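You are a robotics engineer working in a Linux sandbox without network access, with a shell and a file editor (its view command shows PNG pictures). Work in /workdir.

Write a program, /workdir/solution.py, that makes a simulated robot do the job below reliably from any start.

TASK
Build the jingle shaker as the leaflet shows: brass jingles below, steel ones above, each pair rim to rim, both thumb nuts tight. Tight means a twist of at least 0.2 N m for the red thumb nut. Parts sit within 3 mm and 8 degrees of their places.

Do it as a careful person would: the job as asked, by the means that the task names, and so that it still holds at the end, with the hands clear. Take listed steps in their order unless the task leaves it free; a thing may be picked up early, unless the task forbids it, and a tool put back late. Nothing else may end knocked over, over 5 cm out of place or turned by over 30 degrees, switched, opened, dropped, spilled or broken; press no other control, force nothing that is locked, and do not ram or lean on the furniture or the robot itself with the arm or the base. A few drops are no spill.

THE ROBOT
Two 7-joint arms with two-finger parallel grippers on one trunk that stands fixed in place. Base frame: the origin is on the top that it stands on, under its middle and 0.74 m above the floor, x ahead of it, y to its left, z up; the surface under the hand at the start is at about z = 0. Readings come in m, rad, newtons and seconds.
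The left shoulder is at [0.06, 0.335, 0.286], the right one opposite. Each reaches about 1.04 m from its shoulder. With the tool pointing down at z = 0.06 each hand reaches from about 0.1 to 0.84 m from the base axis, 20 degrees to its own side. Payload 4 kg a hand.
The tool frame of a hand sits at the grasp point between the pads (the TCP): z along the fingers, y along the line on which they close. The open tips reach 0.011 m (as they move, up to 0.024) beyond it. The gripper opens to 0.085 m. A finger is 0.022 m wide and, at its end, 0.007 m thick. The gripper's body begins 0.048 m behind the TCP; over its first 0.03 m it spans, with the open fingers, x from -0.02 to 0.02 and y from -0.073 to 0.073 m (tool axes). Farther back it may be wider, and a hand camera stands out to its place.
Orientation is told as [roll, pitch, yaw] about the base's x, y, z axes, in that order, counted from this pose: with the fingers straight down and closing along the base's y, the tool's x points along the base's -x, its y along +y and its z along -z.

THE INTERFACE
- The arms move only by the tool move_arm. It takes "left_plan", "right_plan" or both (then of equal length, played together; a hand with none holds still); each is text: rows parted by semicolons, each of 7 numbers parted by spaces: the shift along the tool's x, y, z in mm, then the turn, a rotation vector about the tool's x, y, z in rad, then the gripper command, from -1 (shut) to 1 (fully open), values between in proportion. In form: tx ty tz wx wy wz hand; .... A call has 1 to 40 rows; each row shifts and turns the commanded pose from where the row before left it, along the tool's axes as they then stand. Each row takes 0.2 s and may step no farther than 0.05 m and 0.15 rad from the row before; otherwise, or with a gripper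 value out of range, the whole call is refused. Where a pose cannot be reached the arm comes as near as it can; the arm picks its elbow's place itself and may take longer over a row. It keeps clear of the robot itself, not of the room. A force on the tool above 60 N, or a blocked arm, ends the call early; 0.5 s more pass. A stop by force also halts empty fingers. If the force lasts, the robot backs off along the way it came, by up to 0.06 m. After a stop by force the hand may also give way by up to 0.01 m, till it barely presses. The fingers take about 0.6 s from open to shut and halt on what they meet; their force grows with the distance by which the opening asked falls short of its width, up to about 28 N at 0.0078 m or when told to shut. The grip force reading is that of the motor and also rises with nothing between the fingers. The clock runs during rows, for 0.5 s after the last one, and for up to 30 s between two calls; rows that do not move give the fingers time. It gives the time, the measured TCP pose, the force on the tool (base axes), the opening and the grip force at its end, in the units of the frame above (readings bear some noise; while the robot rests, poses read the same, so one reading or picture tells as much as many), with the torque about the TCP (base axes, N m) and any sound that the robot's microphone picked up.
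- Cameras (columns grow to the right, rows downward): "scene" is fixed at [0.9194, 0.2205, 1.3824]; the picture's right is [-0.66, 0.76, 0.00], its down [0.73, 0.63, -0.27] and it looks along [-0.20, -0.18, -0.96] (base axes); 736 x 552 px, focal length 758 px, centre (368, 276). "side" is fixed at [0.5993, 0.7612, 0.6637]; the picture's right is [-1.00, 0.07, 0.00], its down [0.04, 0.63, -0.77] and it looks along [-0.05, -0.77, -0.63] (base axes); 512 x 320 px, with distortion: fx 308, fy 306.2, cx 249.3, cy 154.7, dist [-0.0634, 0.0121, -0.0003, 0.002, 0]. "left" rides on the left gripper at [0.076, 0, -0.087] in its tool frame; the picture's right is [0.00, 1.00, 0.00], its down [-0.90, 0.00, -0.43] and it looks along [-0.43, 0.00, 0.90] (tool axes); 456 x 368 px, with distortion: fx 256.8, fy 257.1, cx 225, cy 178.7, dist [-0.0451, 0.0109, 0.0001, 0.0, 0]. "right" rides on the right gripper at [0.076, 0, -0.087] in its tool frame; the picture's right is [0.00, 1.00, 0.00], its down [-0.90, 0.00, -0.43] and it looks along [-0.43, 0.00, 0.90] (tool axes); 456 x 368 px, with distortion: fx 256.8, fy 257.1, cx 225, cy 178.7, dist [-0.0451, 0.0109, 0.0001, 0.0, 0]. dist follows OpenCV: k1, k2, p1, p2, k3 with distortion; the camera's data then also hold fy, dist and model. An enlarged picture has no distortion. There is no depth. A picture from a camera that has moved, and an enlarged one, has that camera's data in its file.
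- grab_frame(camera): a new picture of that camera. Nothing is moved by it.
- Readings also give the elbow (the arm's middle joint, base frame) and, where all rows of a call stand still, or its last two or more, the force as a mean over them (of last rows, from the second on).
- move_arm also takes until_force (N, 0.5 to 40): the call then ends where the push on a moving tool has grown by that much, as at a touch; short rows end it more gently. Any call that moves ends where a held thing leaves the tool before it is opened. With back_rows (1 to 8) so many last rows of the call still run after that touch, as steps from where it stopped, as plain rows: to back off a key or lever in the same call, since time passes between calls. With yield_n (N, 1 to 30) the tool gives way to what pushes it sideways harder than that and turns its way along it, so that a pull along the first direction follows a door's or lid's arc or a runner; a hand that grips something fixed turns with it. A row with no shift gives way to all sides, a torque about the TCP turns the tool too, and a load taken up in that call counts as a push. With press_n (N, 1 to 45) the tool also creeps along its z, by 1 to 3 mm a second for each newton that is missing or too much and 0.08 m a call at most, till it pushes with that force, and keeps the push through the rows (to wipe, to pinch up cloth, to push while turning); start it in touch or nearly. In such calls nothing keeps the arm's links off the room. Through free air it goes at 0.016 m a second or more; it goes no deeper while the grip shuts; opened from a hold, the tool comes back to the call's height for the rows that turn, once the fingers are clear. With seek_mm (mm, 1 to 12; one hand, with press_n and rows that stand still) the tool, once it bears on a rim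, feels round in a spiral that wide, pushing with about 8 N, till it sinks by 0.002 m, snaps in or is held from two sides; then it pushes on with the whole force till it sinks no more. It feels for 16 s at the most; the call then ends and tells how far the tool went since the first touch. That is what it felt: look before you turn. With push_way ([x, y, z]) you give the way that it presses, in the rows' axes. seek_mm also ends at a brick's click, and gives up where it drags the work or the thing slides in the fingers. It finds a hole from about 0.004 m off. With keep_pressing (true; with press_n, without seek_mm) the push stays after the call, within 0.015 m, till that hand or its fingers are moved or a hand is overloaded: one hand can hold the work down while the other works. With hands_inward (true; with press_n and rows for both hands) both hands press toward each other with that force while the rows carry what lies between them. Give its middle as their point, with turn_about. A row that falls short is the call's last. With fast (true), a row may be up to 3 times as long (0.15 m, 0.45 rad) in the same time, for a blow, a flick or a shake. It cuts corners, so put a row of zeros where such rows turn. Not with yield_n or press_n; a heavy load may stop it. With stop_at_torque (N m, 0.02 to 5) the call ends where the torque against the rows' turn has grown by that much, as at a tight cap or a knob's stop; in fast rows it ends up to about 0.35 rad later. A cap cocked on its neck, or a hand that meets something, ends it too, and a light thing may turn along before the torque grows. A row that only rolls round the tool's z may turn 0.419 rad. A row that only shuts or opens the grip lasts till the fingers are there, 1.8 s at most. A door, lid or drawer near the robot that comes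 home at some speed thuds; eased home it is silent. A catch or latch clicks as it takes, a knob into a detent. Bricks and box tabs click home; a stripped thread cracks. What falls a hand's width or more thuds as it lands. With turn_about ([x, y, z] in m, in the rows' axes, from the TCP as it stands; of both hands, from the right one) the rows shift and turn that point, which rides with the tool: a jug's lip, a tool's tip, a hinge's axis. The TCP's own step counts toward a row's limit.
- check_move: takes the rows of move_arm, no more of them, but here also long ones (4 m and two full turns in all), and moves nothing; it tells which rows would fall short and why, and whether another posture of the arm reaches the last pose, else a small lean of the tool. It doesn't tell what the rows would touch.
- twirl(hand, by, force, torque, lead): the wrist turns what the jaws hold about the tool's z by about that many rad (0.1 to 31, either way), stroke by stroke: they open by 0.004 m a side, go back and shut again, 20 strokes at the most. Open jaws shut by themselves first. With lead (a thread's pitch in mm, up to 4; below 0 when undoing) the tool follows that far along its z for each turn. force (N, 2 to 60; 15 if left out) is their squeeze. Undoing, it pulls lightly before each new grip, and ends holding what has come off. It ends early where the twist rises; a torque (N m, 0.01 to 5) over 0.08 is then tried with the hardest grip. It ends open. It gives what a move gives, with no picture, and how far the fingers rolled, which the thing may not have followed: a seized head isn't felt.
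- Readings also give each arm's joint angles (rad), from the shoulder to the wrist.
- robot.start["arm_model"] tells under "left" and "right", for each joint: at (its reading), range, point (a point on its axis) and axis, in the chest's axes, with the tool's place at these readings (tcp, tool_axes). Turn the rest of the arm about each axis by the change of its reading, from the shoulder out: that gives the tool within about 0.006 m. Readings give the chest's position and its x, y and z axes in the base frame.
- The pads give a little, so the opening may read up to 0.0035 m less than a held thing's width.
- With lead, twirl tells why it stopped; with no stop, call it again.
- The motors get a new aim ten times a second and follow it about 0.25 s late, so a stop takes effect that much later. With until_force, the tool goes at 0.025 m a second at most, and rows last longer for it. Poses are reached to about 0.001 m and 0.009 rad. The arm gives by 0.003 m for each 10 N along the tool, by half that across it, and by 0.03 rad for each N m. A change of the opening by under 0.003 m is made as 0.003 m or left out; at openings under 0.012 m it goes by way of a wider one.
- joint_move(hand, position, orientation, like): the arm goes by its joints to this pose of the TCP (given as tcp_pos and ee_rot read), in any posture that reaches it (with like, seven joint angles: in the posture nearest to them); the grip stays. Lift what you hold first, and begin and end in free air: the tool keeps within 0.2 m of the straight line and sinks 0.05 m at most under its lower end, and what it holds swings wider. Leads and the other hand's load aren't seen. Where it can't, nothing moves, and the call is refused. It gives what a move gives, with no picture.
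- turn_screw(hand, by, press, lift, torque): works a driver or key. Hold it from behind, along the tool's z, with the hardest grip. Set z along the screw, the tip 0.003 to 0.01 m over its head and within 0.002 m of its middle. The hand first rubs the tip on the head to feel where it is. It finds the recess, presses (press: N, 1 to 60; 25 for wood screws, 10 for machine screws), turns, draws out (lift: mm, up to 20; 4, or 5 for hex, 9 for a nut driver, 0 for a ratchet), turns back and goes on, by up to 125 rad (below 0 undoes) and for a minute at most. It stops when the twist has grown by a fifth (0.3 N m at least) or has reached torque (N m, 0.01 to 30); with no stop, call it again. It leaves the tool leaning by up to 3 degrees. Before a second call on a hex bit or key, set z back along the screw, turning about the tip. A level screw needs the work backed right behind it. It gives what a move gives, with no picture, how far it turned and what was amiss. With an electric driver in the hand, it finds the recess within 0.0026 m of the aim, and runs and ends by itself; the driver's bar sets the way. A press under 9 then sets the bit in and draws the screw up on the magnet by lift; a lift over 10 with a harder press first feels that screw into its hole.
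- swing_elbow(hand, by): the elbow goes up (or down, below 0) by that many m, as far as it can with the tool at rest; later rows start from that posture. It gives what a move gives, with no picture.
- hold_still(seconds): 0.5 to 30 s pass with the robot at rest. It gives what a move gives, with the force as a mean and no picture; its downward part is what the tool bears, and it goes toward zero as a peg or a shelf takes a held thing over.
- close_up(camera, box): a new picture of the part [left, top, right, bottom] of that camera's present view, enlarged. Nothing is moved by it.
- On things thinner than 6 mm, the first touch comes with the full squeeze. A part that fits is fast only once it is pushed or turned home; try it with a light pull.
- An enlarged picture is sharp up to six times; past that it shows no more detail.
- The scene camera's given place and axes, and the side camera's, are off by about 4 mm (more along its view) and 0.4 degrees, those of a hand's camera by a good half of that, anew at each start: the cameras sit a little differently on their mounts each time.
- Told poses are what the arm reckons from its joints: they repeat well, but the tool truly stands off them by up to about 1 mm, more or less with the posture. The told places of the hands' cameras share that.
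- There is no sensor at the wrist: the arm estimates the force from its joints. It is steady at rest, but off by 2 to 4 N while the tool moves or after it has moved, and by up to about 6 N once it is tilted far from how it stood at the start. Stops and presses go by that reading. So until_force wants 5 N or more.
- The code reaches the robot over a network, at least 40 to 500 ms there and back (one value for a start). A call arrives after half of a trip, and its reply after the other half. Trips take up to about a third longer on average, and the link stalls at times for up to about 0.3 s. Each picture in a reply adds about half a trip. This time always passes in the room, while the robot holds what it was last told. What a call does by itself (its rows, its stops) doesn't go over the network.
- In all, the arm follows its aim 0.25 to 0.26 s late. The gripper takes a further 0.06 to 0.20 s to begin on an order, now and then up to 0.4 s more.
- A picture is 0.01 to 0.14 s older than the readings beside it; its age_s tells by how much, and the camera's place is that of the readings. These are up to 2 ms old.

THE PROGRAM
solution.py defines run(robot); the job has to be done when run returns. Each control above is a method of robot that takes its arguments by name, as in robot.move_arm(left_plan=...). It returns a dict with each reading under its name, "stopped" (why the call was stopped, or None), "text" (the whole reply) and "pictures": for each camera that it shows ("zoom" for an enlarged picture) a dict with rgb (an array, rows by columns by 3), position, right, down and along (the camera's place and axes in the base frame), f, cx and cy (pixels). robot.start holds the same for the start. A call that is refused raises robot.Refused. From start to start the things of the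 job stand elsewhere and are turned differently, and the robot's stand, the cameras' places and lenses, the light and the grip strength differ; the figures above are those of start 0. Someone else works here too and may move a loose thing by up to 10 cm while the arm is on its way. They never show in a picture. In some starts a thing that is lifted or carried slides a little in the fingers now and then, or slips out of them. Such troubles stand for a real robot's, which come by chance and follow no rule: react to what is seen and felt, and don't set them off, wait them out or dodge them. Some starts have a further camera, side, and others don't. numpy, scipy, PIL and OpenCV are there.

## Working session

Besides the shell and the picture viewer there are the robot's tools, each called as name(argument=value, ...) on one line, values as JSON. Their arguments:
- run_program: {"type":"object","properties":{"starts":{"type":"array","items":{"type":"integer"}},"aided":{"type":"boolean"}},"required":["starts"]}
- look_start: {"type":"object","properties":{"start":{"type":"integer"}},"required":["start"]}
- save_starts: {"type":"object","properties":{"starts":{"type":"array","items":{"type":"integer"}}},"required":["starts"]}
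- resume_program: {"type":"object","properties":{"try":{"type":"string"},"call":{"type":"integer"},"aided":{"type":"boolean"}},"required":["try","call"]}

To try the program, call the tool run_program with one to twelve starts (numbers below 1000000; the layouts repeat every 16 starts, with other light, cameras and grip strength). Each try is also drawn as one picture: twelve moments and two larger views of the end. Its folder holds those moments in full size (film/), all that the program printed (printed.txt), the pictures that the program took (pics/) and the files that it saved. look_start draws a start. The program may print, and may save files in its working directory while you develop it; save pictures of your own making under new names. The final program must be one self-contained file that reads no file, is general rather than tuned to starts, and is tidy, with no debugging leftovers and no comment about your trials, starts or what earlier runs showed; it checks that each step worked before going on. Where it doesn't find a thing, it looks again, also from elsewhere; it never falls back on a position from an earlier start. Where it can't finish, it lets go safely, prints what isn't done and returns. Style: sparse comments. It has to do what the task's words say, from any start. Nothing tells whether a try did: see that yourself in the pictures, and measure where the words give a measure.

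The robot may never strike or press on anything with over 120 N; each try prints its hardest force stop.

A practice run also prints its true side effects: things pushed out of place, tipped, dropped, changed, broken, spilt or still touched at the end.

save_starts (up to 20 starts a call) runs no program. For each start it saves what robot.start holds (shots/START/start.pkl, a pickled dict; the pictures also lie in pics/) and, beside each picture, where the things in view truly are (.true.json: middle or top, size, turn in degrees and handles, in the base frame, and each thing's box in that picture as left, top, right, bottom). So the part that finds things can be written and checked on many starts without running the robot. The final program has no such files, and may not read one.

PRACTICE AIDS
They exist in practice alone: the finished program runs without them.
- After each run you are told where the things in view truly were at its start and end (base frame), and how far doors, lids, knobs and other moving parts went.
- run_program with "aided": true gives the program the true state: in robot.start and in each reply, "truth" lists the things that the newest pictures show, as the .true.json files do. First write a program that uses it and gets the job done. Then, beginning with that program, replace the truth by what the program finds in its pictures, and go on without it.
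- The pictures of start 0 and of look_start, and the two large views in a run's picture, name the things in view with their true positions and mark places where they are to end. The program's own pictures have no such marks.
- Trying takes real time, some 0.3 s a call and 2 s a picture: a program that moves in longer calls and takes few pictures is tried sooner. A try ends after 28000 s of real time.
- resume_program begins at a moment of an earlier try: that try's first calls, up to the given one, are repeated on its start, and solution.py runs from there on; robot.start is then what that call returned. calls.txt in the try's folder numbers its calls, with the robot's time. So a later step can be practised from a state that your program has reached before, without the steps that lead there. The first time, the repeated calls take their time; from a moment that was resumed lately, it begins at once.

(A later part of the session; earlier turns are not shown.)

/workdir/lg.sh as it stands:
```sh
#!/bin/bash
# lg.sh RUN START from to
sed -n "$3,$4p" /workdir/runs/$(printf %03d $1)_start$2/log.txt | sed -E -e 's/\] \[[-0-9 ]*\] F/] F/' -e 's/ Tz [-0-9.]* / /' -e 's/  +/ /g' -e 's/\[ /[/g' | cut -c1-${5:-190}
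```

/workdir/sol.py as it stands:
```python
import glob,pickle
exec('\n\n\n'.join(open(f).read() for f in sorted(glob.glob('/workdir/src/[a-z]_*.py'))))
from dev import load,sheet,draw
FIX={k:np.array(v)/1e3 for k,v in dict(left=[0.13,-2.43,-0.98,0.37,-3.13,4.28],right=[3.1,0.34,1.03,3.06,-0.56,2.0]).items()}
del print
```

View /tmp/b.png

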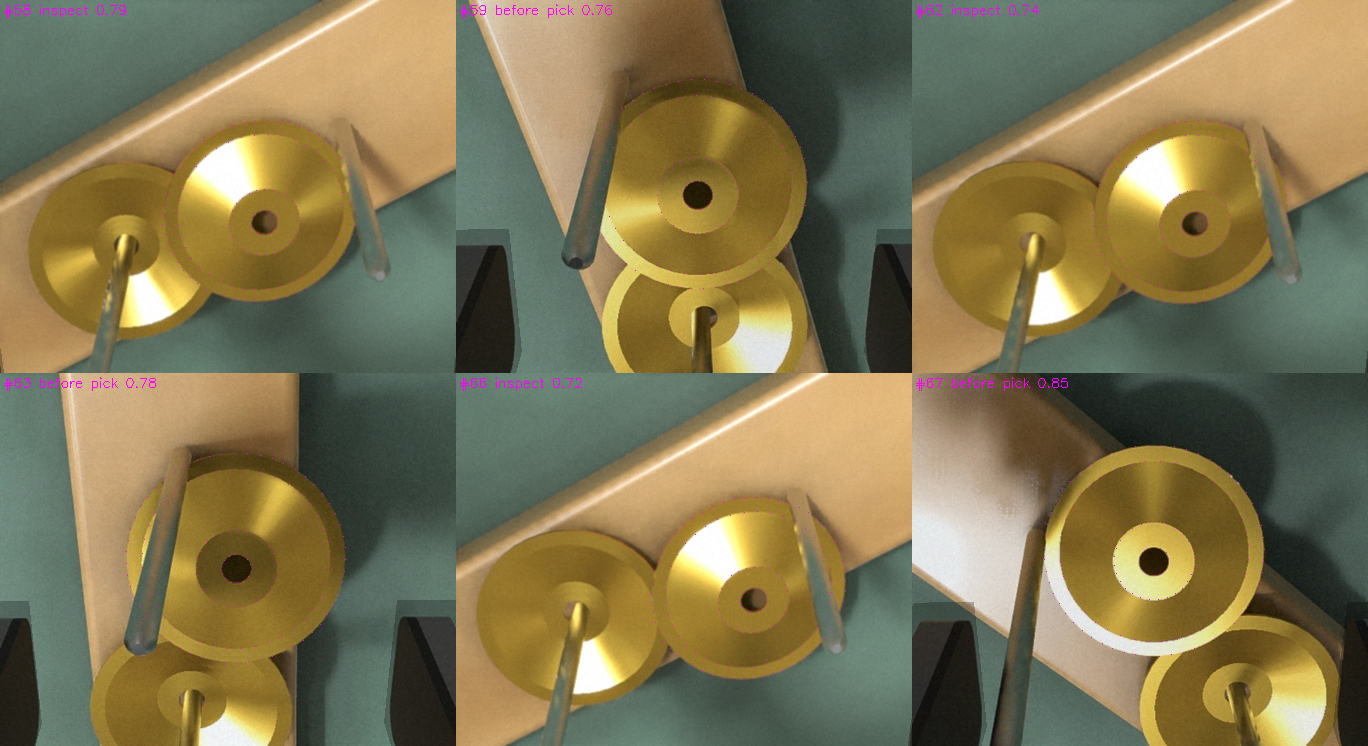

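```bash
cd /workdir && python ov.py 31.9 "[57,58,61,67,69,82]" 3 1.0; cp /tmp/a.png /tmp/b.png; ./lg.sh 31 9 183 228 170; grep -n -E "DROP|Setback" runs/031_start7/log.txt | cut -c1-150; ls runs/031_start7/film
```

```text
 l 217.7 [0.4695 -0.0262 0.0835] e [0. 0.3 -0.3] F [0.2 0.7 0.5] w 0.0563 0.0 q [0.3 0.8 -0.3 1.6 -0.3 0.7 1.5] ed 52 gap 42 
 l 218.7 [0.4696 -0.0263 0.084 ] e [0.1 0.2 0.2] F [0.4 0.6 0.5] w 0.0563 0.1 q [0.3 0.8 -0.3 1.6 -0.3 0.7 1.5] ed 52 gap 42 
 FIT before pick #58 dome brass score 0.85 [470.2 -24.2 18.9] d [0.1 0.3 -1. ] tilt 1.2 
 l 220.3 [0.4692 -0.0263 0.056 ] e [-0.5 -0.2 -1. ] F [0.6 1. 1.8] w 0.0563 0.1 q [0.3 0.8 -0.3 1.6 -0.3 0.6 1.6] ed 54 gap 40 
 l 221.8 [0.4694 -0.026 0.0572] e [-0.2 0.1 0.5] F [1.4 0.4 1.5] w 0.0476 0.3 q [0.3 0.8 -0.3 1.6 -0.3 0.6 1.6] ed 54 gap 40 
 l 222.8 [0.4699 -0.0271 0.0528] e [0.2 -1. 6.8] F [-1.3 0.8 14. ] w 0.0473 0.0 q [0.3 0.8 -0.3 1.7 -0.3 0.6 1.6] ed 55 gap 40 
Setback: the left arm did not get where it was sent
 l 226.2 [0.4715 -0.0262 0.1342] e [1.6 0.9 -7. ] F [0.7 0.5 0.1] w 0.0473 0.0 q [0.3 0.7 -0.3 1.6 -0.3 0.8 1.5] ed 48 gap 45 
 travel left [0.47 0.42 0.39] cost 0.0 1
 l 229.4 [0.47 0.1227 0.224 ] e [-1. 0.2 0.1] F [0. -0.2 -1. ] w 0.0473 0.0 q [0.3 0.4 -0. 1.6 -0.3 1.1 1. ] ed 5 gap 50 
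 l 231.4 [0.4706 0.2969 0.321 ] e [0.2 0.8 0.2] F [1.4 0.1 -1.4] w 0.0473 0.2 q [0.2 0.3 0.2 1.5 -0.2 1.4 0.4] ed 17 gap 53 
 l 233.2 [0.47 0.4199 0.3901] e [0. -0.1 0.1] F [0.9 0.3 -0.1] w 0.0473 0.1 q [0.1 0.3 0.4 1.3 -0.1 1.6 0.1] ed 28 gap 53 
survey False (0.9892880320549011, array([0.4975, -0.02 , 0. ]), -2.5631853071795865) True
loose yellow 0.99 (0.513 0.322); green 0.97 (0.520 0.390); brass 0.76 (0.630 -0.423); brass 0.71 (0.555 -0.415); brass 0.79 (0.560 -0.337); brass 0.70 (0.470 -0.025); bra
 travel right [0.4768 -0.0215 0.147 ] cost 0.0 1
 r 246.5 [0.4741 -0.2028 0.257 ] e [0.4 -0.1 -0.4] F [1.2 0. 1.9] w 0.0563 0.2 q [0.3 0.3 0. 1.6 -0. 1.2 0.3] ed 2 gap 131 
 r 248.4 [0.4762 -0.0214 0.1468] e [-0.6 0.1 -0.2] F [0.4 -1.7 -0.5] w 0.0563 0.1 q [0.6 0.6 -0.1 1.5 0.1 1. 0.5] ed 25 gap 121 
 r 250.2 [0.4773 -0.0207 0.1467] e [0.5 0.8 -0.3] F [0.8 -2.6 -0.1] w 0.0563 0.1 q [0.6 0.7 -0.1 1.5 0.1 1. 0.5] ed 25 gap 121 
 FIT inspect #60 dome brass score 0.81 [469.3 -24.1 19.5] d [-1.6 11.5 0.9] tilt 0.1 
 travel right [0.4712 -0.0209 0.0835] cost 0.0 1
 r 252.3 [0.4714 -0.0209 0.1383] e [0.2 -0. -0.6] F [1.2 -1.4 -0.3] w 0.0563 0.0 q [0.4 0.5 -0.2 1.8 -0. 0.5 0.5] ed 36 gap 128 
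 r 255.3 [0.4709 -0.0205 0.0825] e [-0.3 0.4 -1. ] F [1.9 0.4 0.1] w 0.0563 0.0 q [0.4 0.6 -0.2 1.9 -0. 0.4 0.5] ed 40 gap 126 
 r 256.4 [0.4708 -0.0203 0.0832] e [-0.4 0.6 -0.3] F [1.9 0.3 0.1] w 0.0563 0.1 q [0.4 0.6 -0.2 1.9 -0. 0.4 0.5] ed 41 gap 126 
 FIT before pick #61 dome brass score 0.77 [469. -24.2 19.4] d [-0.2 -0.1 -0. ] tilt 0.7 
 r 258.0 [0.4698 -0.0209 0.0563] e [-1.2 -0. -0.4] F [1.2 -0.1 0.3] w 0.0563 0.1 q [0.4 0.7 -0.2 1.9 -0. 0.3 0.5] ed 42 gap 124 
 r 259.4 [0.4701 -0.0211 0.0562] e [-0.6 -0.2 -0.4] F [1.2 -0.2 0.3] w 0.0473 0.0 q [0.4 0.7 -0.2 1.9 -0. 0.3 0.5] ed 42 gap 124 
 r 260.5 [0.4707 -0.0209 0.0457] e [-0.3 -0. -0. ] F [1.1 0.6 0.8] w 0.0473 0.0 q [0.4 0.7 -0.2 1.9 -0. 0.3 0.5] ed 43 gap 124 
 r 262.1 [0.4714 -0.0208 0.0409] e [0.4 0.1 2.2] F [-0.3 -0.2 5.6] w 0.0476 1.1 q [0.4 0.7 -0.2 1.9 -0. 0.3 0.5] ed 42 gap 123 
 r 263.1 [0.4707 -0.0206 0.0413] e [-0.3 0.3 1.4] F [0.7 0.9 3. ] w 0.0473 0.2 q [0.4 0.7 -0.2 1.9 -0. 0.3 0.5] ed 43 gap 123 
 r 264.6 [0.472 -0.0211 0.0421] e [1. -0.2 2.2] F [1.2 -1. 3.7] w 0.0428 1.1 q [0.4 0.7 -0.2 1.9 -0. 0.3 0.5] ed 42 gap 123 
 r 266.4 [0.4707 -0.021 0.05 ] e [-0.3 -0.1 0.3] F [1.3 0.2 0.2] w 0.0423 0.1 q [0.4 0.7 -0.2 1.9 -0. 0.3 0.5] ed 43 gap 124 
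 r 267.8 [0.4707 -0.021 0.0499] e [-0.3 -0.1 0.2] F [1.3 0.3 0.1] w 0.0473 0.1 q [0.4 0.7 -0.2 1.9 -0. 0.3 0.5] ed 43 gap 124 
 r 268.9 [0.4709 -0.021 0.0454] e [-0.1 -0.1 -0.3] F [0.9 -0.1 0.6] w 0.0473 0.1 q [0.4 0.7 -0.2 1.9 -0. 0.3 0.5] ed 44 gap 124 
 r 270.6 [0.4717 -0.0214 0.0409] e [0.7 -0.5 2.2] F [0.2 -1.2 6.4] w 0.0476 0.7 q [0.4 0.7 -0.2 1.9 -0. 0.3 0.5] ed 42 gap 123 
 r 271.6 [0.4707 -0.021 0.0415] e [-0.3 -0.1 1.6] F [0.9 0.1 3.6] w 0.0476 0.4 q [0.4 0.7 -0.2 1.9 -0. 0.3 0.5] ed 44 gap 123 
 r 273.0 [0.4726 -0.0221 0.0419] e [1.6 -1.2 2. ] F [1.9 -1.6 5.6] w 0.0428 1.1 q [0.4 0.7 -0.2 1.9 -0. 0.3 0.5] ed 42 gap 123 
 r 274.9 [0.4709 -0.0209 0.0496] e [-0.1 -0. -0.1] F [1.5 -1. -0.6] w 0.0423 0.0 q [0.4 0.7 -0.2 1.9 -0. 0.3 0.5] ed 43 gap 124 
 r 276.3 [0.4708 -0.0209 0.0495] e [-0.2 -0. -0.2] F [1.6 -1.1 -0.6] w 0.0476 0.0 q [0.4 0.7 -0.2 1.9 -0. 0.3 0.5] ed 43 gap 124 
 r 277.4 [0.4713 -0.0203 0.0456] e [0.3 0.6 -0.1] F [1.2 -1.4 -0.9] w 0.0476 0.1 q [0.4 0.7 -0.2 1.9 -0. 0.3 0.5] ed 43 gap 124 
 r 279.0 [0.4715 -0.0215 0.041 ] e [0.5 -0.6 2.3] F [0. -1.6 5.3] w 0.0479 1.0 q [0.4 0.7 -0.2 1.9 -0. 0.3 0.5] ed 42 gap 123 
 r 280.0 [0.471 -0.0208 0.0412] e [0. 0.1 1.2] F [0.7 -1.8 2.8] w 0.0476 0.6 q [0.4 0.7 -0.2 1.9 -0. 0.3 0.5] ed 43 gap 123 
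 r 281.5 [0.4719 -0.0216 0.042 ] e [0.9 -0.7 2. ] F [1.5 -2.3 2.9] w 0.0431 1.0 q [0.4 0.7 -0.2 1.9 -0. 0.3 0.5] ed 43 gap 123 
 r 283.3 [0.4712 -0.021 0.05 ] e [0.2 -0.1 0.3] F [0. -1.1 -1.1] w 0.0428 0.0 q [0.4 0.7 -0.2 1.9 -0. 0.3 0.5] ed 44 gap 124 
Setback: the fingers slid over the dome
 r 287.8 [0.4715 -0.0207 0.142 ] e [0.5 0.2 0.8] F [-0.4 0.2 -0.3] w 0.0428 0.0 q [0.4 0.5 -0.2 1.8 -0. 0.5 0.5] ed 40 gap 128 
 travel right [0.47 -0.42 0.39] cost 0.0 1
284:NOTE DROP dome [-3.8 -3.3 96.7]
288:Setback: dropped on purpose
485:NOTE DROP rail [-48.2 -38.6 108. ]
489:Setback: dropped on purpose
933:NOTE DROP rail [-19.2 -15.6  72.1]
937:Setback: dropped on purpose
1054:NOTE DROP nut [-5.4 -9.8 19.7]
1058:Setback: dropped on purpose
1138:Setback: no red nut is to be found
1167:Setback: no red nut is to be found
1196:Setback: no red nut is to be found
1225:Setback: no red nut is to be found
1256:Setback: no red nut is to be found
1285:Setback: no red nut is to be found
1314:Setback: no red nut is to be found
1343:Setback: no red nut is to be found
00_0s.png
01_103s.png
02_375s.png
03_695s.png
04_1004s.png
05_1528s.png
06_1866s.png
07_1930s.png
08_1995s.png
09_2097s.png
10_2211s.png
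11_2270s.png
```

View /tmp/b.png

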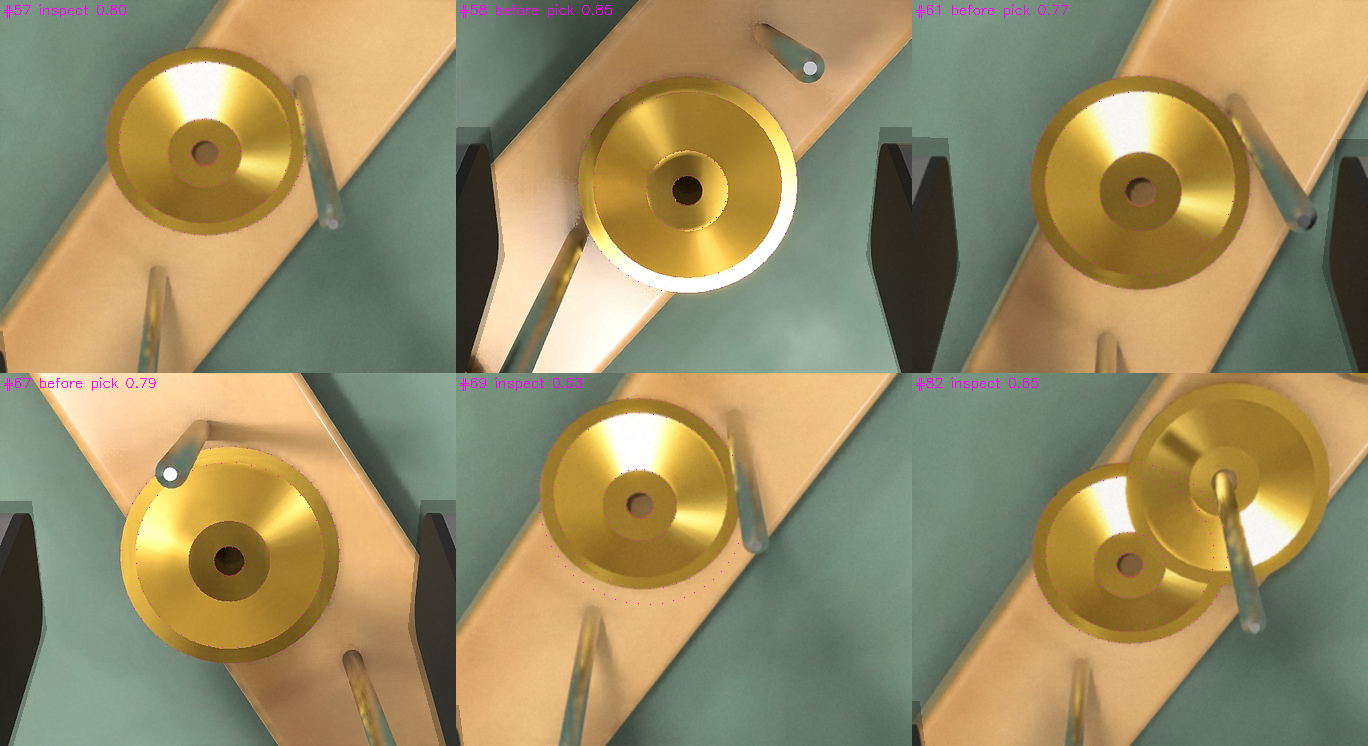

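View /workdir/runs/031_start7/film.png

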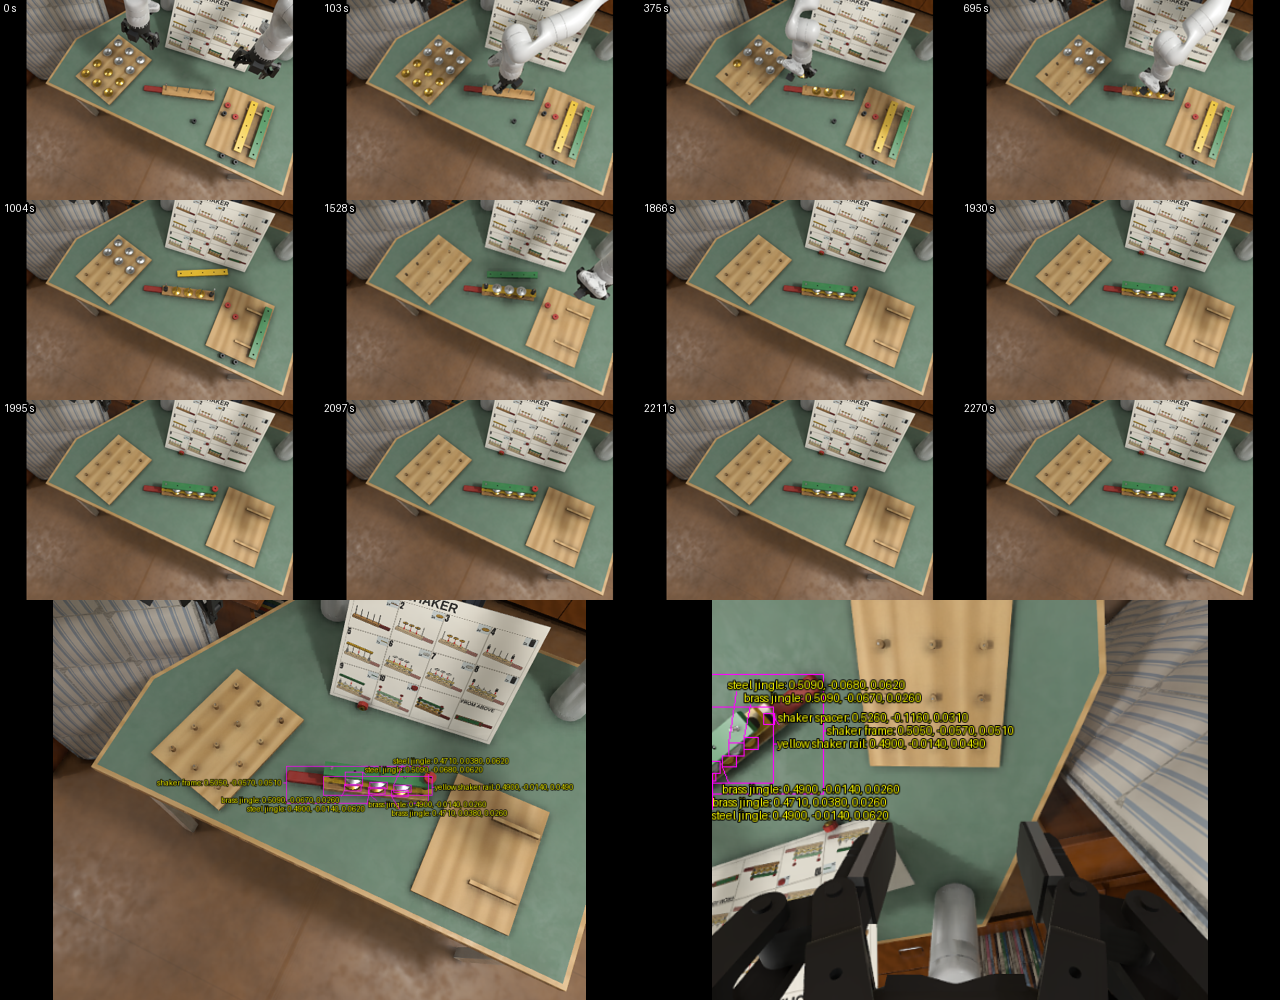

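```bash
cd /workdir && cat src/f_survey.py src/e_locate.py; sed -n '/^def hand_boxes/,/^$/p' src/c_shapes.py
```

```text
CELL = 0.0025
GRID = np.stack(np.meshgrid(np.arange(-0.1, 1.0, CELL), np.arange(-0.75, 0.75, CELL), indexing="ij"), -1)
LEAFLET = np.array([[-0.17 * t, y, z] for t in np.linspace(0, 1, 12) for y in np.linspace(-0.21, 0.21, 16)
                    for z in (0.27 * t, 0.0)])


def colour_maps(view):
    """Which pixels have which colour, after balancing on the green table."""
    rgb = cv2.GaussianBlur(view.rgb, (0, 0), 0.7)
    r, g, b = np.moveaxis(np.log(rgb + 4), -1, 0)
    table = (g - r > 0.08) & (g - r < 0.33) & (g - b > -0.1) & (g - b < 0.3) & (g > 4)
    if table.mean() > 0.03:
        cast = [np.median((g - r)[table]) - 0.2, 0.0, np.median((g - b)[table]) - 0.125]
        rgb = rgb * np.exp(np.array(cast) + np.log(140) - np.median(g[table])).astype(np.float32)
    h, s, v = cv2.split(cv2.cvtColor(rgb, cv2.COLOR_RGB2HSV))
    r, g, b = cv2.split(rgb)
    chroma = np.hypot(1.8 * (g - r), (r + g) / 2 - b) / (v + 10)
    around = cv2.medianBlur(np.clip(v, 1, 255).astype(np.uint8), 51)
    dark = np.clip((0.9 - v / around) / 0.25, 0, 1) * np.clip((0.38 - chroma) / 0.12, 0, 1)
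    return {"red": ndimage.binary_fill_holes(((h < 14) | (h > 335)) & (s > 0.25) & (v > 40)),
            "brass": (h > 36) & (h < 70) & (s > 0.56),
            "yellow": (h > 42) & (h < 70) & (s > 0.2),
            "green": ((g - r > 38) | (s > 0.33) & (v > 60)) & (h > 100) & (h < 165),
            "table": (h > 100) & (h < 190) & (s > 0.1) & (s < 0.36),
            "black": np.maximum(dark, (chroma < 0.16) & (g - r < 12) & (b > r - 6) & (v < 170)),
            "steel": (v >= 95) & ((s < 0.12) | (s < 0.3) & (h > 185) & (h < 300)),
            "white": (v > 120) & (s < 0.22) & ((h < 100) | (h > 190) | (s < 0.08))}


def stencil(reach, yaw):
    ticks = np.arange(-int(reach / CELL), int(reach / CELL) + 1) * CELL
    x, y = np.meshgrid(ticks, ticks, indexing="ij")
    return x * np.cos(yaw) + y * np.sin(yaw), y * np.cos(yaw) - x * np.sin(yaw)


def slab(x, y, x0, x1, half):
    return (x > x0) & (x < x1) & (np.abs(y) < half)


class Chart:
    """A view's colours laid out on the table, where templates are tried."""

    def __init__(self, view, z=0.02):
        self.view, self.z = view, z
        self.uv = view.px(np.dstack([GRID, np.full(GRID.shape[:2], z)]))
        self.seen = view.shows(self.uv).astype(np.float32)
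        self.maps = {name: view.sample(m.astype(np.float32), self.uv) for name, m in colour_maps(view).items()}

    def share(self, colour, region, seen):
        """For each cell, how much of the region round it has a colour; what isn't seen counts a little against."""
        kernel = region.astype(np.float32) / region.sum()
        return (cv2.filter2D(colour * seen, -1, kernel, borderType=cv2.BORDER_CONSTANT)
                / (0.15 + 0.85 * cv2.filter2D(seen, -1, kernel, borderType=cv2.BORDER_CONSTANT)))

    def seen_without(self, clouds):
        return self.view.without(clouds).shows(self.uv).astype(np.float32)

    def best_pose(self, score, yaws, allowed=1.0):
        top = (-1.0, None, None)
        for yaw in yaws:
            scores = score(yaw) * allowed
            cell = np.unravel_index(scores.argmax(), scores.shape)
            if scores[cell] > top[0]:
                top = float(scores[cell]), np.r_[GRID[cell], self.z], yaw
        return top

    def search(self, score, period, allowed):
        yaw = self.best_pose(score, np.arange(0, period, 0.12), allowed)[2]
        return self.best_pose(score, yaw + np.arange(-3, 4) * 0.025, allowed)

    def leaflet(self, towards):
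        """The score of the leaflet's lower edge, and points on the card and its foot."""
        white, table = self.maps["white"], self.maps["table"]

        def score(yaw):
            x, y = stencil(0.26, yaw)
            facing = (towards[:2] - GRID) @ heading(yaw)[:2] > 0.6 * np.linalg.norm(towards[:2] - GRID, axis=-1)
            return facing * (self.share(white - table, slab(x, y, -0.04, 0, 0.21), self.seen)
                             + self.share(table - white, slab(x, y, -0.04, 0.03, 0.24) & ~slab(x, y, -1, 0, 0.21),
                                          self.seen)) / 2
        value, p, yaw = self.search(score, 2 * np.pi, 1.0)
        return value, p * FLAT + LEAFLET @ turn(UP * yaw).T

    def frame(self, allowed):
        red, table = self.maps["red"], self.maps["table"]

        def score(yaw):
            x, y = stencil(0.23, yaw)
            return (self.share(red, slab(x, y, 0.13, 0.212, 0.012), self.seen)
                    - self.share(red, slab(x, y, 0.1, 0.23, 0.03) & ~slab(x, y, 0.125, 0.218, 0.018), self.seen)
                    + self.share(1 - table - red, slab(x, y, -0.123, 0.123, 0.021), self.seen)
                    - self.share(1 - table, slab(x, y, -0.14, 0.22, 0.04) & ~slab(x, y, -0.128, 1, 0.027), self.seen) / 2) / 2
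        value, p, yaw = self.search(score, 2 * np.pi, allowed)
        return Body("frame", p * FLAT, turn(UP * yaw)).placed(score=value)

    def rails(self, colour, allowed, clouds):
        paint, seen = self.maps[colour], self.seen_without(clouds)

        def score(yaw):
            x, y = stencil(0.145, yaw)
            return (self.share(paint, slab(x, y, -0.124, 0.124, 0.015), seen)
                    - self.share(paint, slab(x, y, -0.14, 0.14, 0.03) & ~slab(x, y, -0.13, 0.13, 0.02), seen))
        value, p, yaw = self.search(score, np.pi, allowed)
        rail = Body("rail", p + 0.005 * UP, turn(UP * yaw), colour).placed(score=value)
        rail.ray = self.view.slide(p, p[2] + 1.0) - p
        return [rail] if value > 0.4 else []

    def discs(self, colour, allowed, clouds):
        part = Body(COLOUR_KINDS[colour][0], 0 * UP, EYE3, colour)
        r, paint, seen = part.shape.half[0], self.maps[colour], self.seen_without(clouds)
        d = np.hypot(*stencil(0.04, 0))
        inner = self.share(paint * seen, d < r, np.ones_like(seen))
        scores = allowed * (inner - self.share(paint, (d > r + 0.008) & (d < r + 0.016), seen))
        scores, found = cv2.GaussianBlur(scores.astype(np.float32), (0, 0), 1.0), []
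        while scores.max() > 0.3 and len(found) < 10:
            cell = np.unravel_index(scores.argmax(), scores.shape)
            found.append(part.placed(np.r_[GRID[cell], self.z] - part.middle, score=float(scores[cell])))
            scores[np.linalg.norm(GRID - GRID[cell], axis=-1) < r + 0.01] = 0
        return found

    def table(self):
        """The cells within the hull of the table's green."""
        green = ndimage.binary_opening(self.maps["table"] * self.seen > 0.5, iterations=3)
        labels, count = ndimage.label(green)
        areas = np.bincount(labels.ravel())
        cells = np.argwhere(green & (areas[labels] > 0.1 * areas[1:].max())) if count else np.zeros((1, 2))
        return cv2.fillConvexPoly(np.zeros(green.shape, np.uint8), cv2.convexHull(cells[:, ::-1].astype(np.int32)), 1) > 0
COLOUR_KINDS = {"brass": ("cup", "dome"), "steel": ("cup", "dome"), "black": ("spacer",), "red": ("nut",),
                "yellow": ("rail",), "green": ("rail",)}
LEANING = [(0.25, 8), (0.5, 8), (0.8, 12), (1.15, 16)]
# Likely and less likely tilts of a resting part, each with the number of directions to try.
TILTS = {"cup": ([(0.0, 1)], LEANING), "dome": ([(0.0, 1)], LEANING), "spacer": ([(0.0, 1), (np.pi / 2, 17)], LEANING),
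         "nut": ([(0.0, 1), (np.pi, 1)], LEANING + [(np.pi / 2, 32), (2.3, 12), (2.8, 8)])}
ON_TABLE = dict(shift=[0.002, 0.002, 1e-6], spin=[1e-6, 1e-6, 0.01])


def best(bodies):
    return max(bodies, key=lambda body: body.score)


def guesses(view, rough, leaning):
    """Poses in which a part may rest on the line of sight to its rough place."""
    for kind in COLOUR_KINDS[rough.colour]:
        if kind == "rail":
            leans = [a * X for a in (-1.57, -0.4, 0.4, 1.57)] + [a * Y for a in np.arange(-4, 5) * 0.08] if leaning else [0 * X]
            turns = [rough.R @ turn(UP * a) @ turn(lean) for a in np.arange(-7, 8) * 0.012 for lean in leans]
        else:
            leans = [tilt * heading(2 * np.pi * k / n) for tilt, n in TILTS[kind][leaning] for k in range(n)]
            turns = [body.R for lean in leans for body in spins(Body(kind, 0 * UP, turn(lean)))]
        for R, floor in itertools.product(turns, (0.0, TRAY_TOP) + (() if kind in ("nut", "spacer") else (0.021,))):
            body = Body(kind, 0 * UP, R, rough.colour)
            body.perch = rough.perch
            height = rough.perch + floor + body.middle[2] - body.hull()[:, 2].min()
            yield body.placed(view.slide(rough.middle, height) - body.middle)


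def fit_part(views, part):
    spin = [0.1, 0.03, 0.02] if part.kind == "rail" else [0.08, 0.08, 0.2 * (part.kind == "nut")]
    return refine(views, part, 0.002, spin, part.R, (5.0, 3.0, 2.0, 1.5))


def locate(view, rough, span):
    """The pose of the part that shows near a rough place: likely tilts first, then others, then finer steps."""
    found = rough.placed(score=0.0)
    for leaning, step in ((False, 0.0), (True, 0.0), (True, 0.15), (True, 0.15), (True, 0.08)):
        if step:
            matches = [match(view, found.placed(R=found.R @ turn(step * heading(a))), 0.004) for a in range(6)]
        else:
            matches = sorted((match(view, body, span) for body in guesses(view, rough, leaning)), key=lambda m: -m.score)
        fits = [fit_part([view], body) for body in [m for m in matches if paint_of(view, m)][:6]]
        found = best([found] + [fit for fit in fits if paint_of(view, fit)])
        if found.score > 0.7:
            break
    return found


def paint_of(view, part):
    """The colour that a part shows, or None if it shows none that parts of its kind come in."""
    lo, hi = part.bounds()
    uv = view.px(part.world(lattice(0.8 * lo + 0.2 * hi, 0.2 * lo + 0.8 * hi, (8, 8, 3))))
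    if not view.shows(uv).any():
        return None
    r, g, b = np.log(view.sample(view.rgb, uv[view.shows(uv)]) + 4).T
    if part.kind == "nut":
        underside = (view.p - part.p) @ part.R[:, 2] < 0
        return "red" if np.mean((r - g > 0.25) & (g - b < 0.6 * (r - g))) > (0.25 if underside else 0.6) else None
    if part.kind == "spacer":
        return "black" if np.mean((np.ptp([r, g, b], axis=0) < 0.65) & (g < np.log(155))) > 0.6 else None
    if part.colour == "green":
        return "green" if np.median(g - r) > 0.28 else None
    if part.colour == "yellow":
        return "yellow" if np.mean((r - g < 0.36 * (g - b)) & (g - r < 0.1)) > 0.5 else None
    if abs(unit(view.p - part.p) @ part.R[:, 2]) < 0.3:
        return None
    return "brass" if np.median(r - b) > 0.45 else "steel"


def ledges(view, part):
    """Obstacles for the tray, where its wood shows round a part that touches the table."""
    points = part.middle * FLAT + lattice([-0.05, -0.05, TRAY_TOP], [0.05, 0.05, TRAY_TOP], (26, 26, 1))
    uv = view.px(points)
    r, g, _ = view.sample(view.rgb, uv).T
    wood = view.without([part.hull(0.002)]).shows(uv) & (r > 1.1 * g) & (floor_under(part) == 0)
    return balls(points[wood] + 0.0015 * UP, 0.0)


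def spins(part):
    return [part.placed(R=part.R @ turn(UP * a)) for a in ((0, 0.21, 0.42) if part.kind == "nut" else (0,))]


def find_again(view, part, span):
    return best(fit_part([view], match(view, guess, span)) for guess in spins(part))


def find_either_way(view, part, span):
    """As find_again, but a jingle may turn out to lie the other way up."""
    rival = part.placed()
    rival.kind = {"cup": "dome", "dome": "cup"}.get(part.kind)
    return best(find_again(view, guess, span) for guess in (part, rival) if guess.kind)


def find_held(view, part, R):
    """The pose of a part between the pads of a hand with axes R; it may have slid or swung there."""
    axes = np.column_stack([np.cross(R[:, 1], part.R[:, 2]), R[:, 1], part.R[:, 2]])
    spin = [0.03, 0.06, {"nut": 0.2, "rail": 0.01}.get(part.kind, 0.0)]

    def fit(guess):
        return refine([view], guess, [0.002, 0.001, 0.002], spin, axes, (5.0, 3.0, 2.0, 1.5))

    found = best(fit(match(view, guess, 0.002, R)) for guess in spins(part))
    if found.score < 0.65:
        step = 0.04 if part.kind == "rail" else 0.15
        swung = (guess.placed(R=turn(a * step * R[:, 1]) @ guess.R) for guess in spins(part) for a in range(-5, 6))
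        matches = sorted((match(view, guess, 0.012, R[:, [0, 2, 1]]) for guess in swung), key=lambda m: -m.score)
        found = best([found] + [fit(guess) for guess in matches[:4]])
    return found
def hand_boxes(width):
    """Low and high corners of boxes round the hand, in tool axes; the fingers come first."""
    y, tip = width / 2, tip_reach(width)
    finger = np.array([[[-0.011, y, tip - 0.038], [0.011, y + 0.008, tip]],
                       [[-0.009, y + 0.007, tip - 0.03], [0.009, y + 0.014, tip - 0.013]],
                       [[-0.009, y + 0.003, tip - 0.044], [0.009, y + 0.024, tip - 0.028]],
                       [[-0.02, y + 0.003, tip - 0.06], [0.02, y + 0.033, tip - 0.042]]])
    other = np.sort(finger * [1, -1, 1], axis=1)
    return np.vstack([finger, other, [[[-0.02, -0.07, -0.085], [0.02, 0.07, -0.048]],
                                      [[-0.043, -0.045, -0.16], [0.043, 0.045, -0.078]],
                                      [[-0.046, -0.046, -0.35], [0.046, 0.046, -0.16]],
                                      [[0.03, -0.024, -0.135], [0.112, 0.024, -0.069]],
                                      [[0.03, -0.048, -0.19], [0.085, 0.048, -0.145]]]])
```

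```bash
cd /workdir && cat src/c_shapes.py
```

```text
# Sizes in metres. A part's origin is the middle of its upper face (of the flange, for a jingle);
# the frame's is on the table under the middle pin, with x toward the handle.
PINS, BOLTS = (-0.056, 0.0, 0.056), (-0.108, 0.108)
PIN_TOP, BOLT_TOP, BAR_TOP, TRAY_TOP = 0.089, 0.101, 0.018, 0.009
CROWN, KNOB = 0.0048, 0.011


def across(v):
    return np.array([-v[1], v[0], 0.0])


def circle(centre, r, n, middle=0.0, half=np.pi):
    """Points and tangents of a level circle or arc; r may be a function of the angle."""
    def at(a):
        return centre + (r(a) if callable(r) else r) * np.hstack([np.cos(a), np.sin(a), 0 * a])
    angles = middle + half * (2 * (np.arange(n)[:, None] + 0.5) / n - 1)
    return at(angles), unit(at(angles + 1e-4) - at(angles))


def line(a, b, n):
    return a + (np.arange(n)[:, None] + 0.5) / n * (b - a), np.tile(unit(b - a), (n, 1))


def flanks(eye, top, length, r, n):
    """The two outline edges of an upright cylinder."""
    out = (eye - top) * FLAT
    s = r / max(size(out), 1.05 * r)
    sides = [top + r * (s * unit(out) + k * np.sqrt(1 - s * s) * across(unit(out))) for k in (-1, 1)]
    return [line(side, side - length * UP, n) for side in sides]


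def jingle_edges(eye, crown):
    return [circle(0 * UP, 0.022, 56), circle(0 * UP, 0.0188, 40),
            circle(crown * UP, 0.0078, 28), circle(crown * UP, 0.0029, 14)]


def faces(eye, length):
    """Whether the top and the bottom of a cylinder show."""
    return eye[2] > 0.1 * size(eye), eye[2] < -length - 0.1 * size(eye)


def spacer_edges(eye):
    edges = flanks(eye, 0 * UP, 0.026, 0.01, 14)
    for end, shows in zip((0 * UP, -0.026 * UP), faces(eye, 0.026)):
        edges += [circle(end, 0.01, 60), circle(end, 0.00425, 30)] if shows else [circle(end, 0.01, 24, bearing(eye), 1.3)]
    return edges


@functools.lru_cache(None)
def lobe(z, r, n, angle):
    """The stretch of a nut's rim that is alike on all its ten lobes: some of the crest, and one flank."""
    return circle(z * UP, lambda a: r * (1 - 0.446 * np.maximum(a - angle, 0)), n, angle, np.pi / 20)


def nut_edges(eye):
    angles, (top, bottom) = np.arange(10) * np.pi / 5, faces(eye, KNOB)
    edges = [lobe(z, 0.0135, 6, a) for z, shows in ((0.0, top), (-KNOB, bottom))
             for a in angles if shows or heading(a) @ unit(eye * FLAT) > 0.35]
    edges += [circle(-0.015 * UP, 0.0032, 20)] if bottom else [lobe(0.0, 0.00325, 2, a) for a in angles if top]
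    points, tangents = circle(-0.015 * UP, 0.008, 40)
    beyond = np.linalg.norm((points + (eye - points) * (0.015 - KNOB) / (eye[2] + 0.015)) * FLAT, axis=1) > 0.0135
    seen = bottom | beyond & (points @ (eye * FLAT) > 0)
    return edges + [(points[seen], tangents[seen])]


def block_edges(eye, x0, x1, half, top, bottom, r, ends=(X, -X)):
    """The outline of a block whose edges are rounded with radius r."""
    edges = []
    for out in (Y, -Y, *ends):
        run, (lo, hi), off = (Y, (-half, half), max(out[0] * x0, out[0] * x1)) if out[0] else (X, (x0, x1), half)
        heights = [top - r] if eye @ out < off else [bottom + r] if r else [bottom, top]
        for z in heights:
            core = (off - r) * out + z * UP
            normal = unit(np.cross(run, eye - core))
            edge = core + r * normal * np.sign(normal @ out)
            edges.append(line(edge + (lo + r + 0.002) * run, edge + (hi - r - 0.002) * run, int(8 + 130 * (hi - lo))))
    return edges


def rail_edges(eye):
    holes = [circle(s * X, 0.0035 if s in BOLTS else 0.0028, 16) for s in PINS + BOLTS if eye[2] > 0.25 * size(eye)]
    return holes + block_edges(eye, -0.125, 0.125, 0.016, 0.0, -0.01, 0.0)


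def post_edges(eye, s):
    top, tip, r, taper = (BOLT_TOP, 0.002, 0.003, 0.0015) if s in BOLTS else (PIN_TOP, 0.0008, 0.002, 0.002)
    apex = s * X + top * UP
    shoulder = apex - taper * UP
    return ([circle(apex, tip, 24 if s in BOLTS else 8), circle(shoulder, r, 14, bearing(apex - eye), 1.35)]
            + flanks(eye, shoulder, 0.012, r, 8) + flanks(eye, shoulder - 0.012 * UP, 0.05, r, 10))


def frame_edges(eye):
    return (block_edges(eye, -0.125, 0.125, 0.023, BAR_TOP, 0.0, 0.003)
            + block_edges(eye, 0.125, 0.215, 0.014, BAR_TOP, 0.0, 0.007, [X])
            + [edge for s in PINS + BOLTS for edge in post_edges(eye, s)])


def lattice(lo, hi, counts=(2, 2, 2)):
    return np.array(list(itertools.product(*(np.linspace(a, b, n) for a, b, n in zip(lo, hi, counts)))))


def balls(points, r):
    return np.column_stack([points, np.full(len(points), r)])


@dataclass
class Kind:
    edges: object
    half: tuple
    below: float
    above: float = 0.0
    grip: float = 0.0
    gap: float = 0.0


KINDS = {
    "cup": Kind(functools.partial(jingle_edges, crown=-CROWN), (0.022, 0.022), 0.0054, grip=0.0048, gap=0.012),
    "dome": Kind(functools.partial(jingle_edges, crown=CROWN), (0.022, 0.022), 0.0006, CROWN, grip=0.0048, gap=0.012),
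    "spacer": Kind(spacer_edges, (0.01, 0.01), 0.026, grip=0.012, gap=0.014),
    "nut": Kind(nut_edges, (0.0135, 0.0135), 0.015, grip=0.010, gap=0.012),
    "rail": Kind(rail_edges, (0.125, 0.016), 0.01, grip=0.0095, gap=0.014),
    "frame": Kind(frame_edges, (0.125, 0.023), 0.0, BAR_TOP),
}


class Body:
    """A rigid thing and its pose.

    The frame's `stack` holds the parts on it, in its own axes; the edges of its `marks` count as its own.
    A loose part's `ledges` are the obstacles seen round it; one that has fallen on the frame lies on a `perch`,
    somewhere up the `ray` along which the survey saw it."""

    def __init__(self, kind, p, R=EYE3, colour=None):
        self.kind, self.colour, self.score, self.checked, self.laid = kind, colour, 0.0, False, False
        self.p, self.R, self.stack, self.marks = np.array(p, float), R, [], []
        self.perch, self.ray, self.ledges = 0.0, UP, np.zeros((0, 4))

    @property
    def shape(self):
        return KINDS[self.kind]

    @property
    def tilt(self):
        return size(swing(UP, self.R[:, 2]))

    @property
    def middle(self):
        return self.world(UP * (self.shape.above - self.shape.below) / 2)

    def placed(self, p=None, R=None, score=None):
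        body = copy.copy(self)
        body.p, body.R = self.p if p is None else p, self.R if R is None else R
        body.score = self.score if score is None else score
        return body

    def carried(self, p, R):
        """This body's pose in the base frame, given that it is told in the axes at p, R."""
        return self.placed(p + R @ self.p, R @ self.R)

    def within(self, p, R):
        return self.placed((self.p - p) @ R, R.T @ self.R)

    def world(self, points):
        return self.p + points @ self.R.T

    def bounds(self):
        return np.r_[-np.array(self.shape.half), -self.shape.below], np.r_[self.shape.half, self.shape.above]

    def hull(self, margin=0.0):
        lo, hi = self.bounds()
        if hi[0] != hi[1]:
            return self.world(lattice(lo - margin, hi + margin, (12, 2, 2)))
        return self.world(np.vstack([circle(z * UP, hi[0] + margin, 16)[0] for z in (lo[2] - margin, hi[2] + margin)]))

    def edges(self, eye):
        eye = (eye - self.p) @ self.R
        edges = self.shape.edges(eye) + [mark.edges(eye) for mark in self.marks]
        points, tangents = (np.concatenate(each) for each in zip(*edges))
        seen = np.ones(len(points), bool)
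        for part in self.stack:
            near, far = np.sort([(part.p + corner - points) / (eye - points + 1e-12) for corner in part.bounds()], 0)
            seen &= np.maximum(near.max(1), 0.001) > far.min(1)
        return self.world(points[seen]), tangents[seen] @ self.R.T

    def spheres(self):
        """Spheres that fill the body, as rows of centre and radius."""
        if self.kind == "frame":
            local = np.vstack([balls(lattice([-0.116, -0.014, 0.009], [0.116, 0.014, 0.009], (24, 3, 1)), 0.009),
                               balls(lattice([0.13, -0.005, 0.009], [0.206, 0.005, 0.009], (9, 2, 1)), 0.009)]
                              + [balls(line(s * X + BAR_TOP * UP, s * X + top * UP, 14)[0], 0.003)
                                 for posts, top in ((PINS, PIN_TOP), (BOLTS, BOLT_TOP)) for s in posts]
                              + [part.spheres() for part in self.stack])
        elif self.kind == "rail":
            local = balls(lattice([-0.12, -0.011, -0.005], [0.12, 0.011, -0.005], (25, 3, 1)), 0.005)
        elif self.kind == "spacer":
            local = balls(lattice(-0.019 * UP, -0.007 * UP, (1, 1, 3)), 0.0105)
        elif self.kind == "nut":
            local = balls(circle(-0.006 * UP, 0.0075, 8)[0], 0.0065)
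        else:
            local = balls(np.vstack([circle(0 * UP, 0.02, 16)[0], circle(0 * UP, 0.009, 6)[0]]), 0.002)
        return np.column_stack([self.world(local[:, :3]), local[:, 3]])


def hand_boxes(width):
    """Low and high corners of boxes round the hand, in tool axes; the fingers come first."""
    y, tip = width / 2, tip_reach(width)
    finger = np.array([[[-0.011, y, tip - 0.038], [0.011, y + 0.008, tip]],
                       [[-0.009, y + 0.007, tip - 0.03], [0.009, y + 0.014, tip - 0.013]],
                       [[-0.009, y + 0.003, tip - 0.044], [0.009, y + 0.024, tip - 0.028]],
                       [[-0.02, y + 0.003, tip - 0.06], [0.02, y + 0.033, tip - 0.042]]])
    other = np.sort(finger * [1, -1, 1], axis=1)
    return np.vstack([finger, other, [[[-0.02, -0.07, -0.085], [0.02, 0.07, -0.048]],
                                      [[-0.043, -0.045, -0.16], [0.043, 0.045, -0.078]],
                                      [[-0.046, -0.046, -0.35], [0.046, 0.046, -0.16]],
                                      [[0.03, -0.024, -0.135], [0.112, 0.024, -0.069]],
                                      [[0.03, -0.048, -0.19], [0.085, 0.048, -0.145]]]])
```

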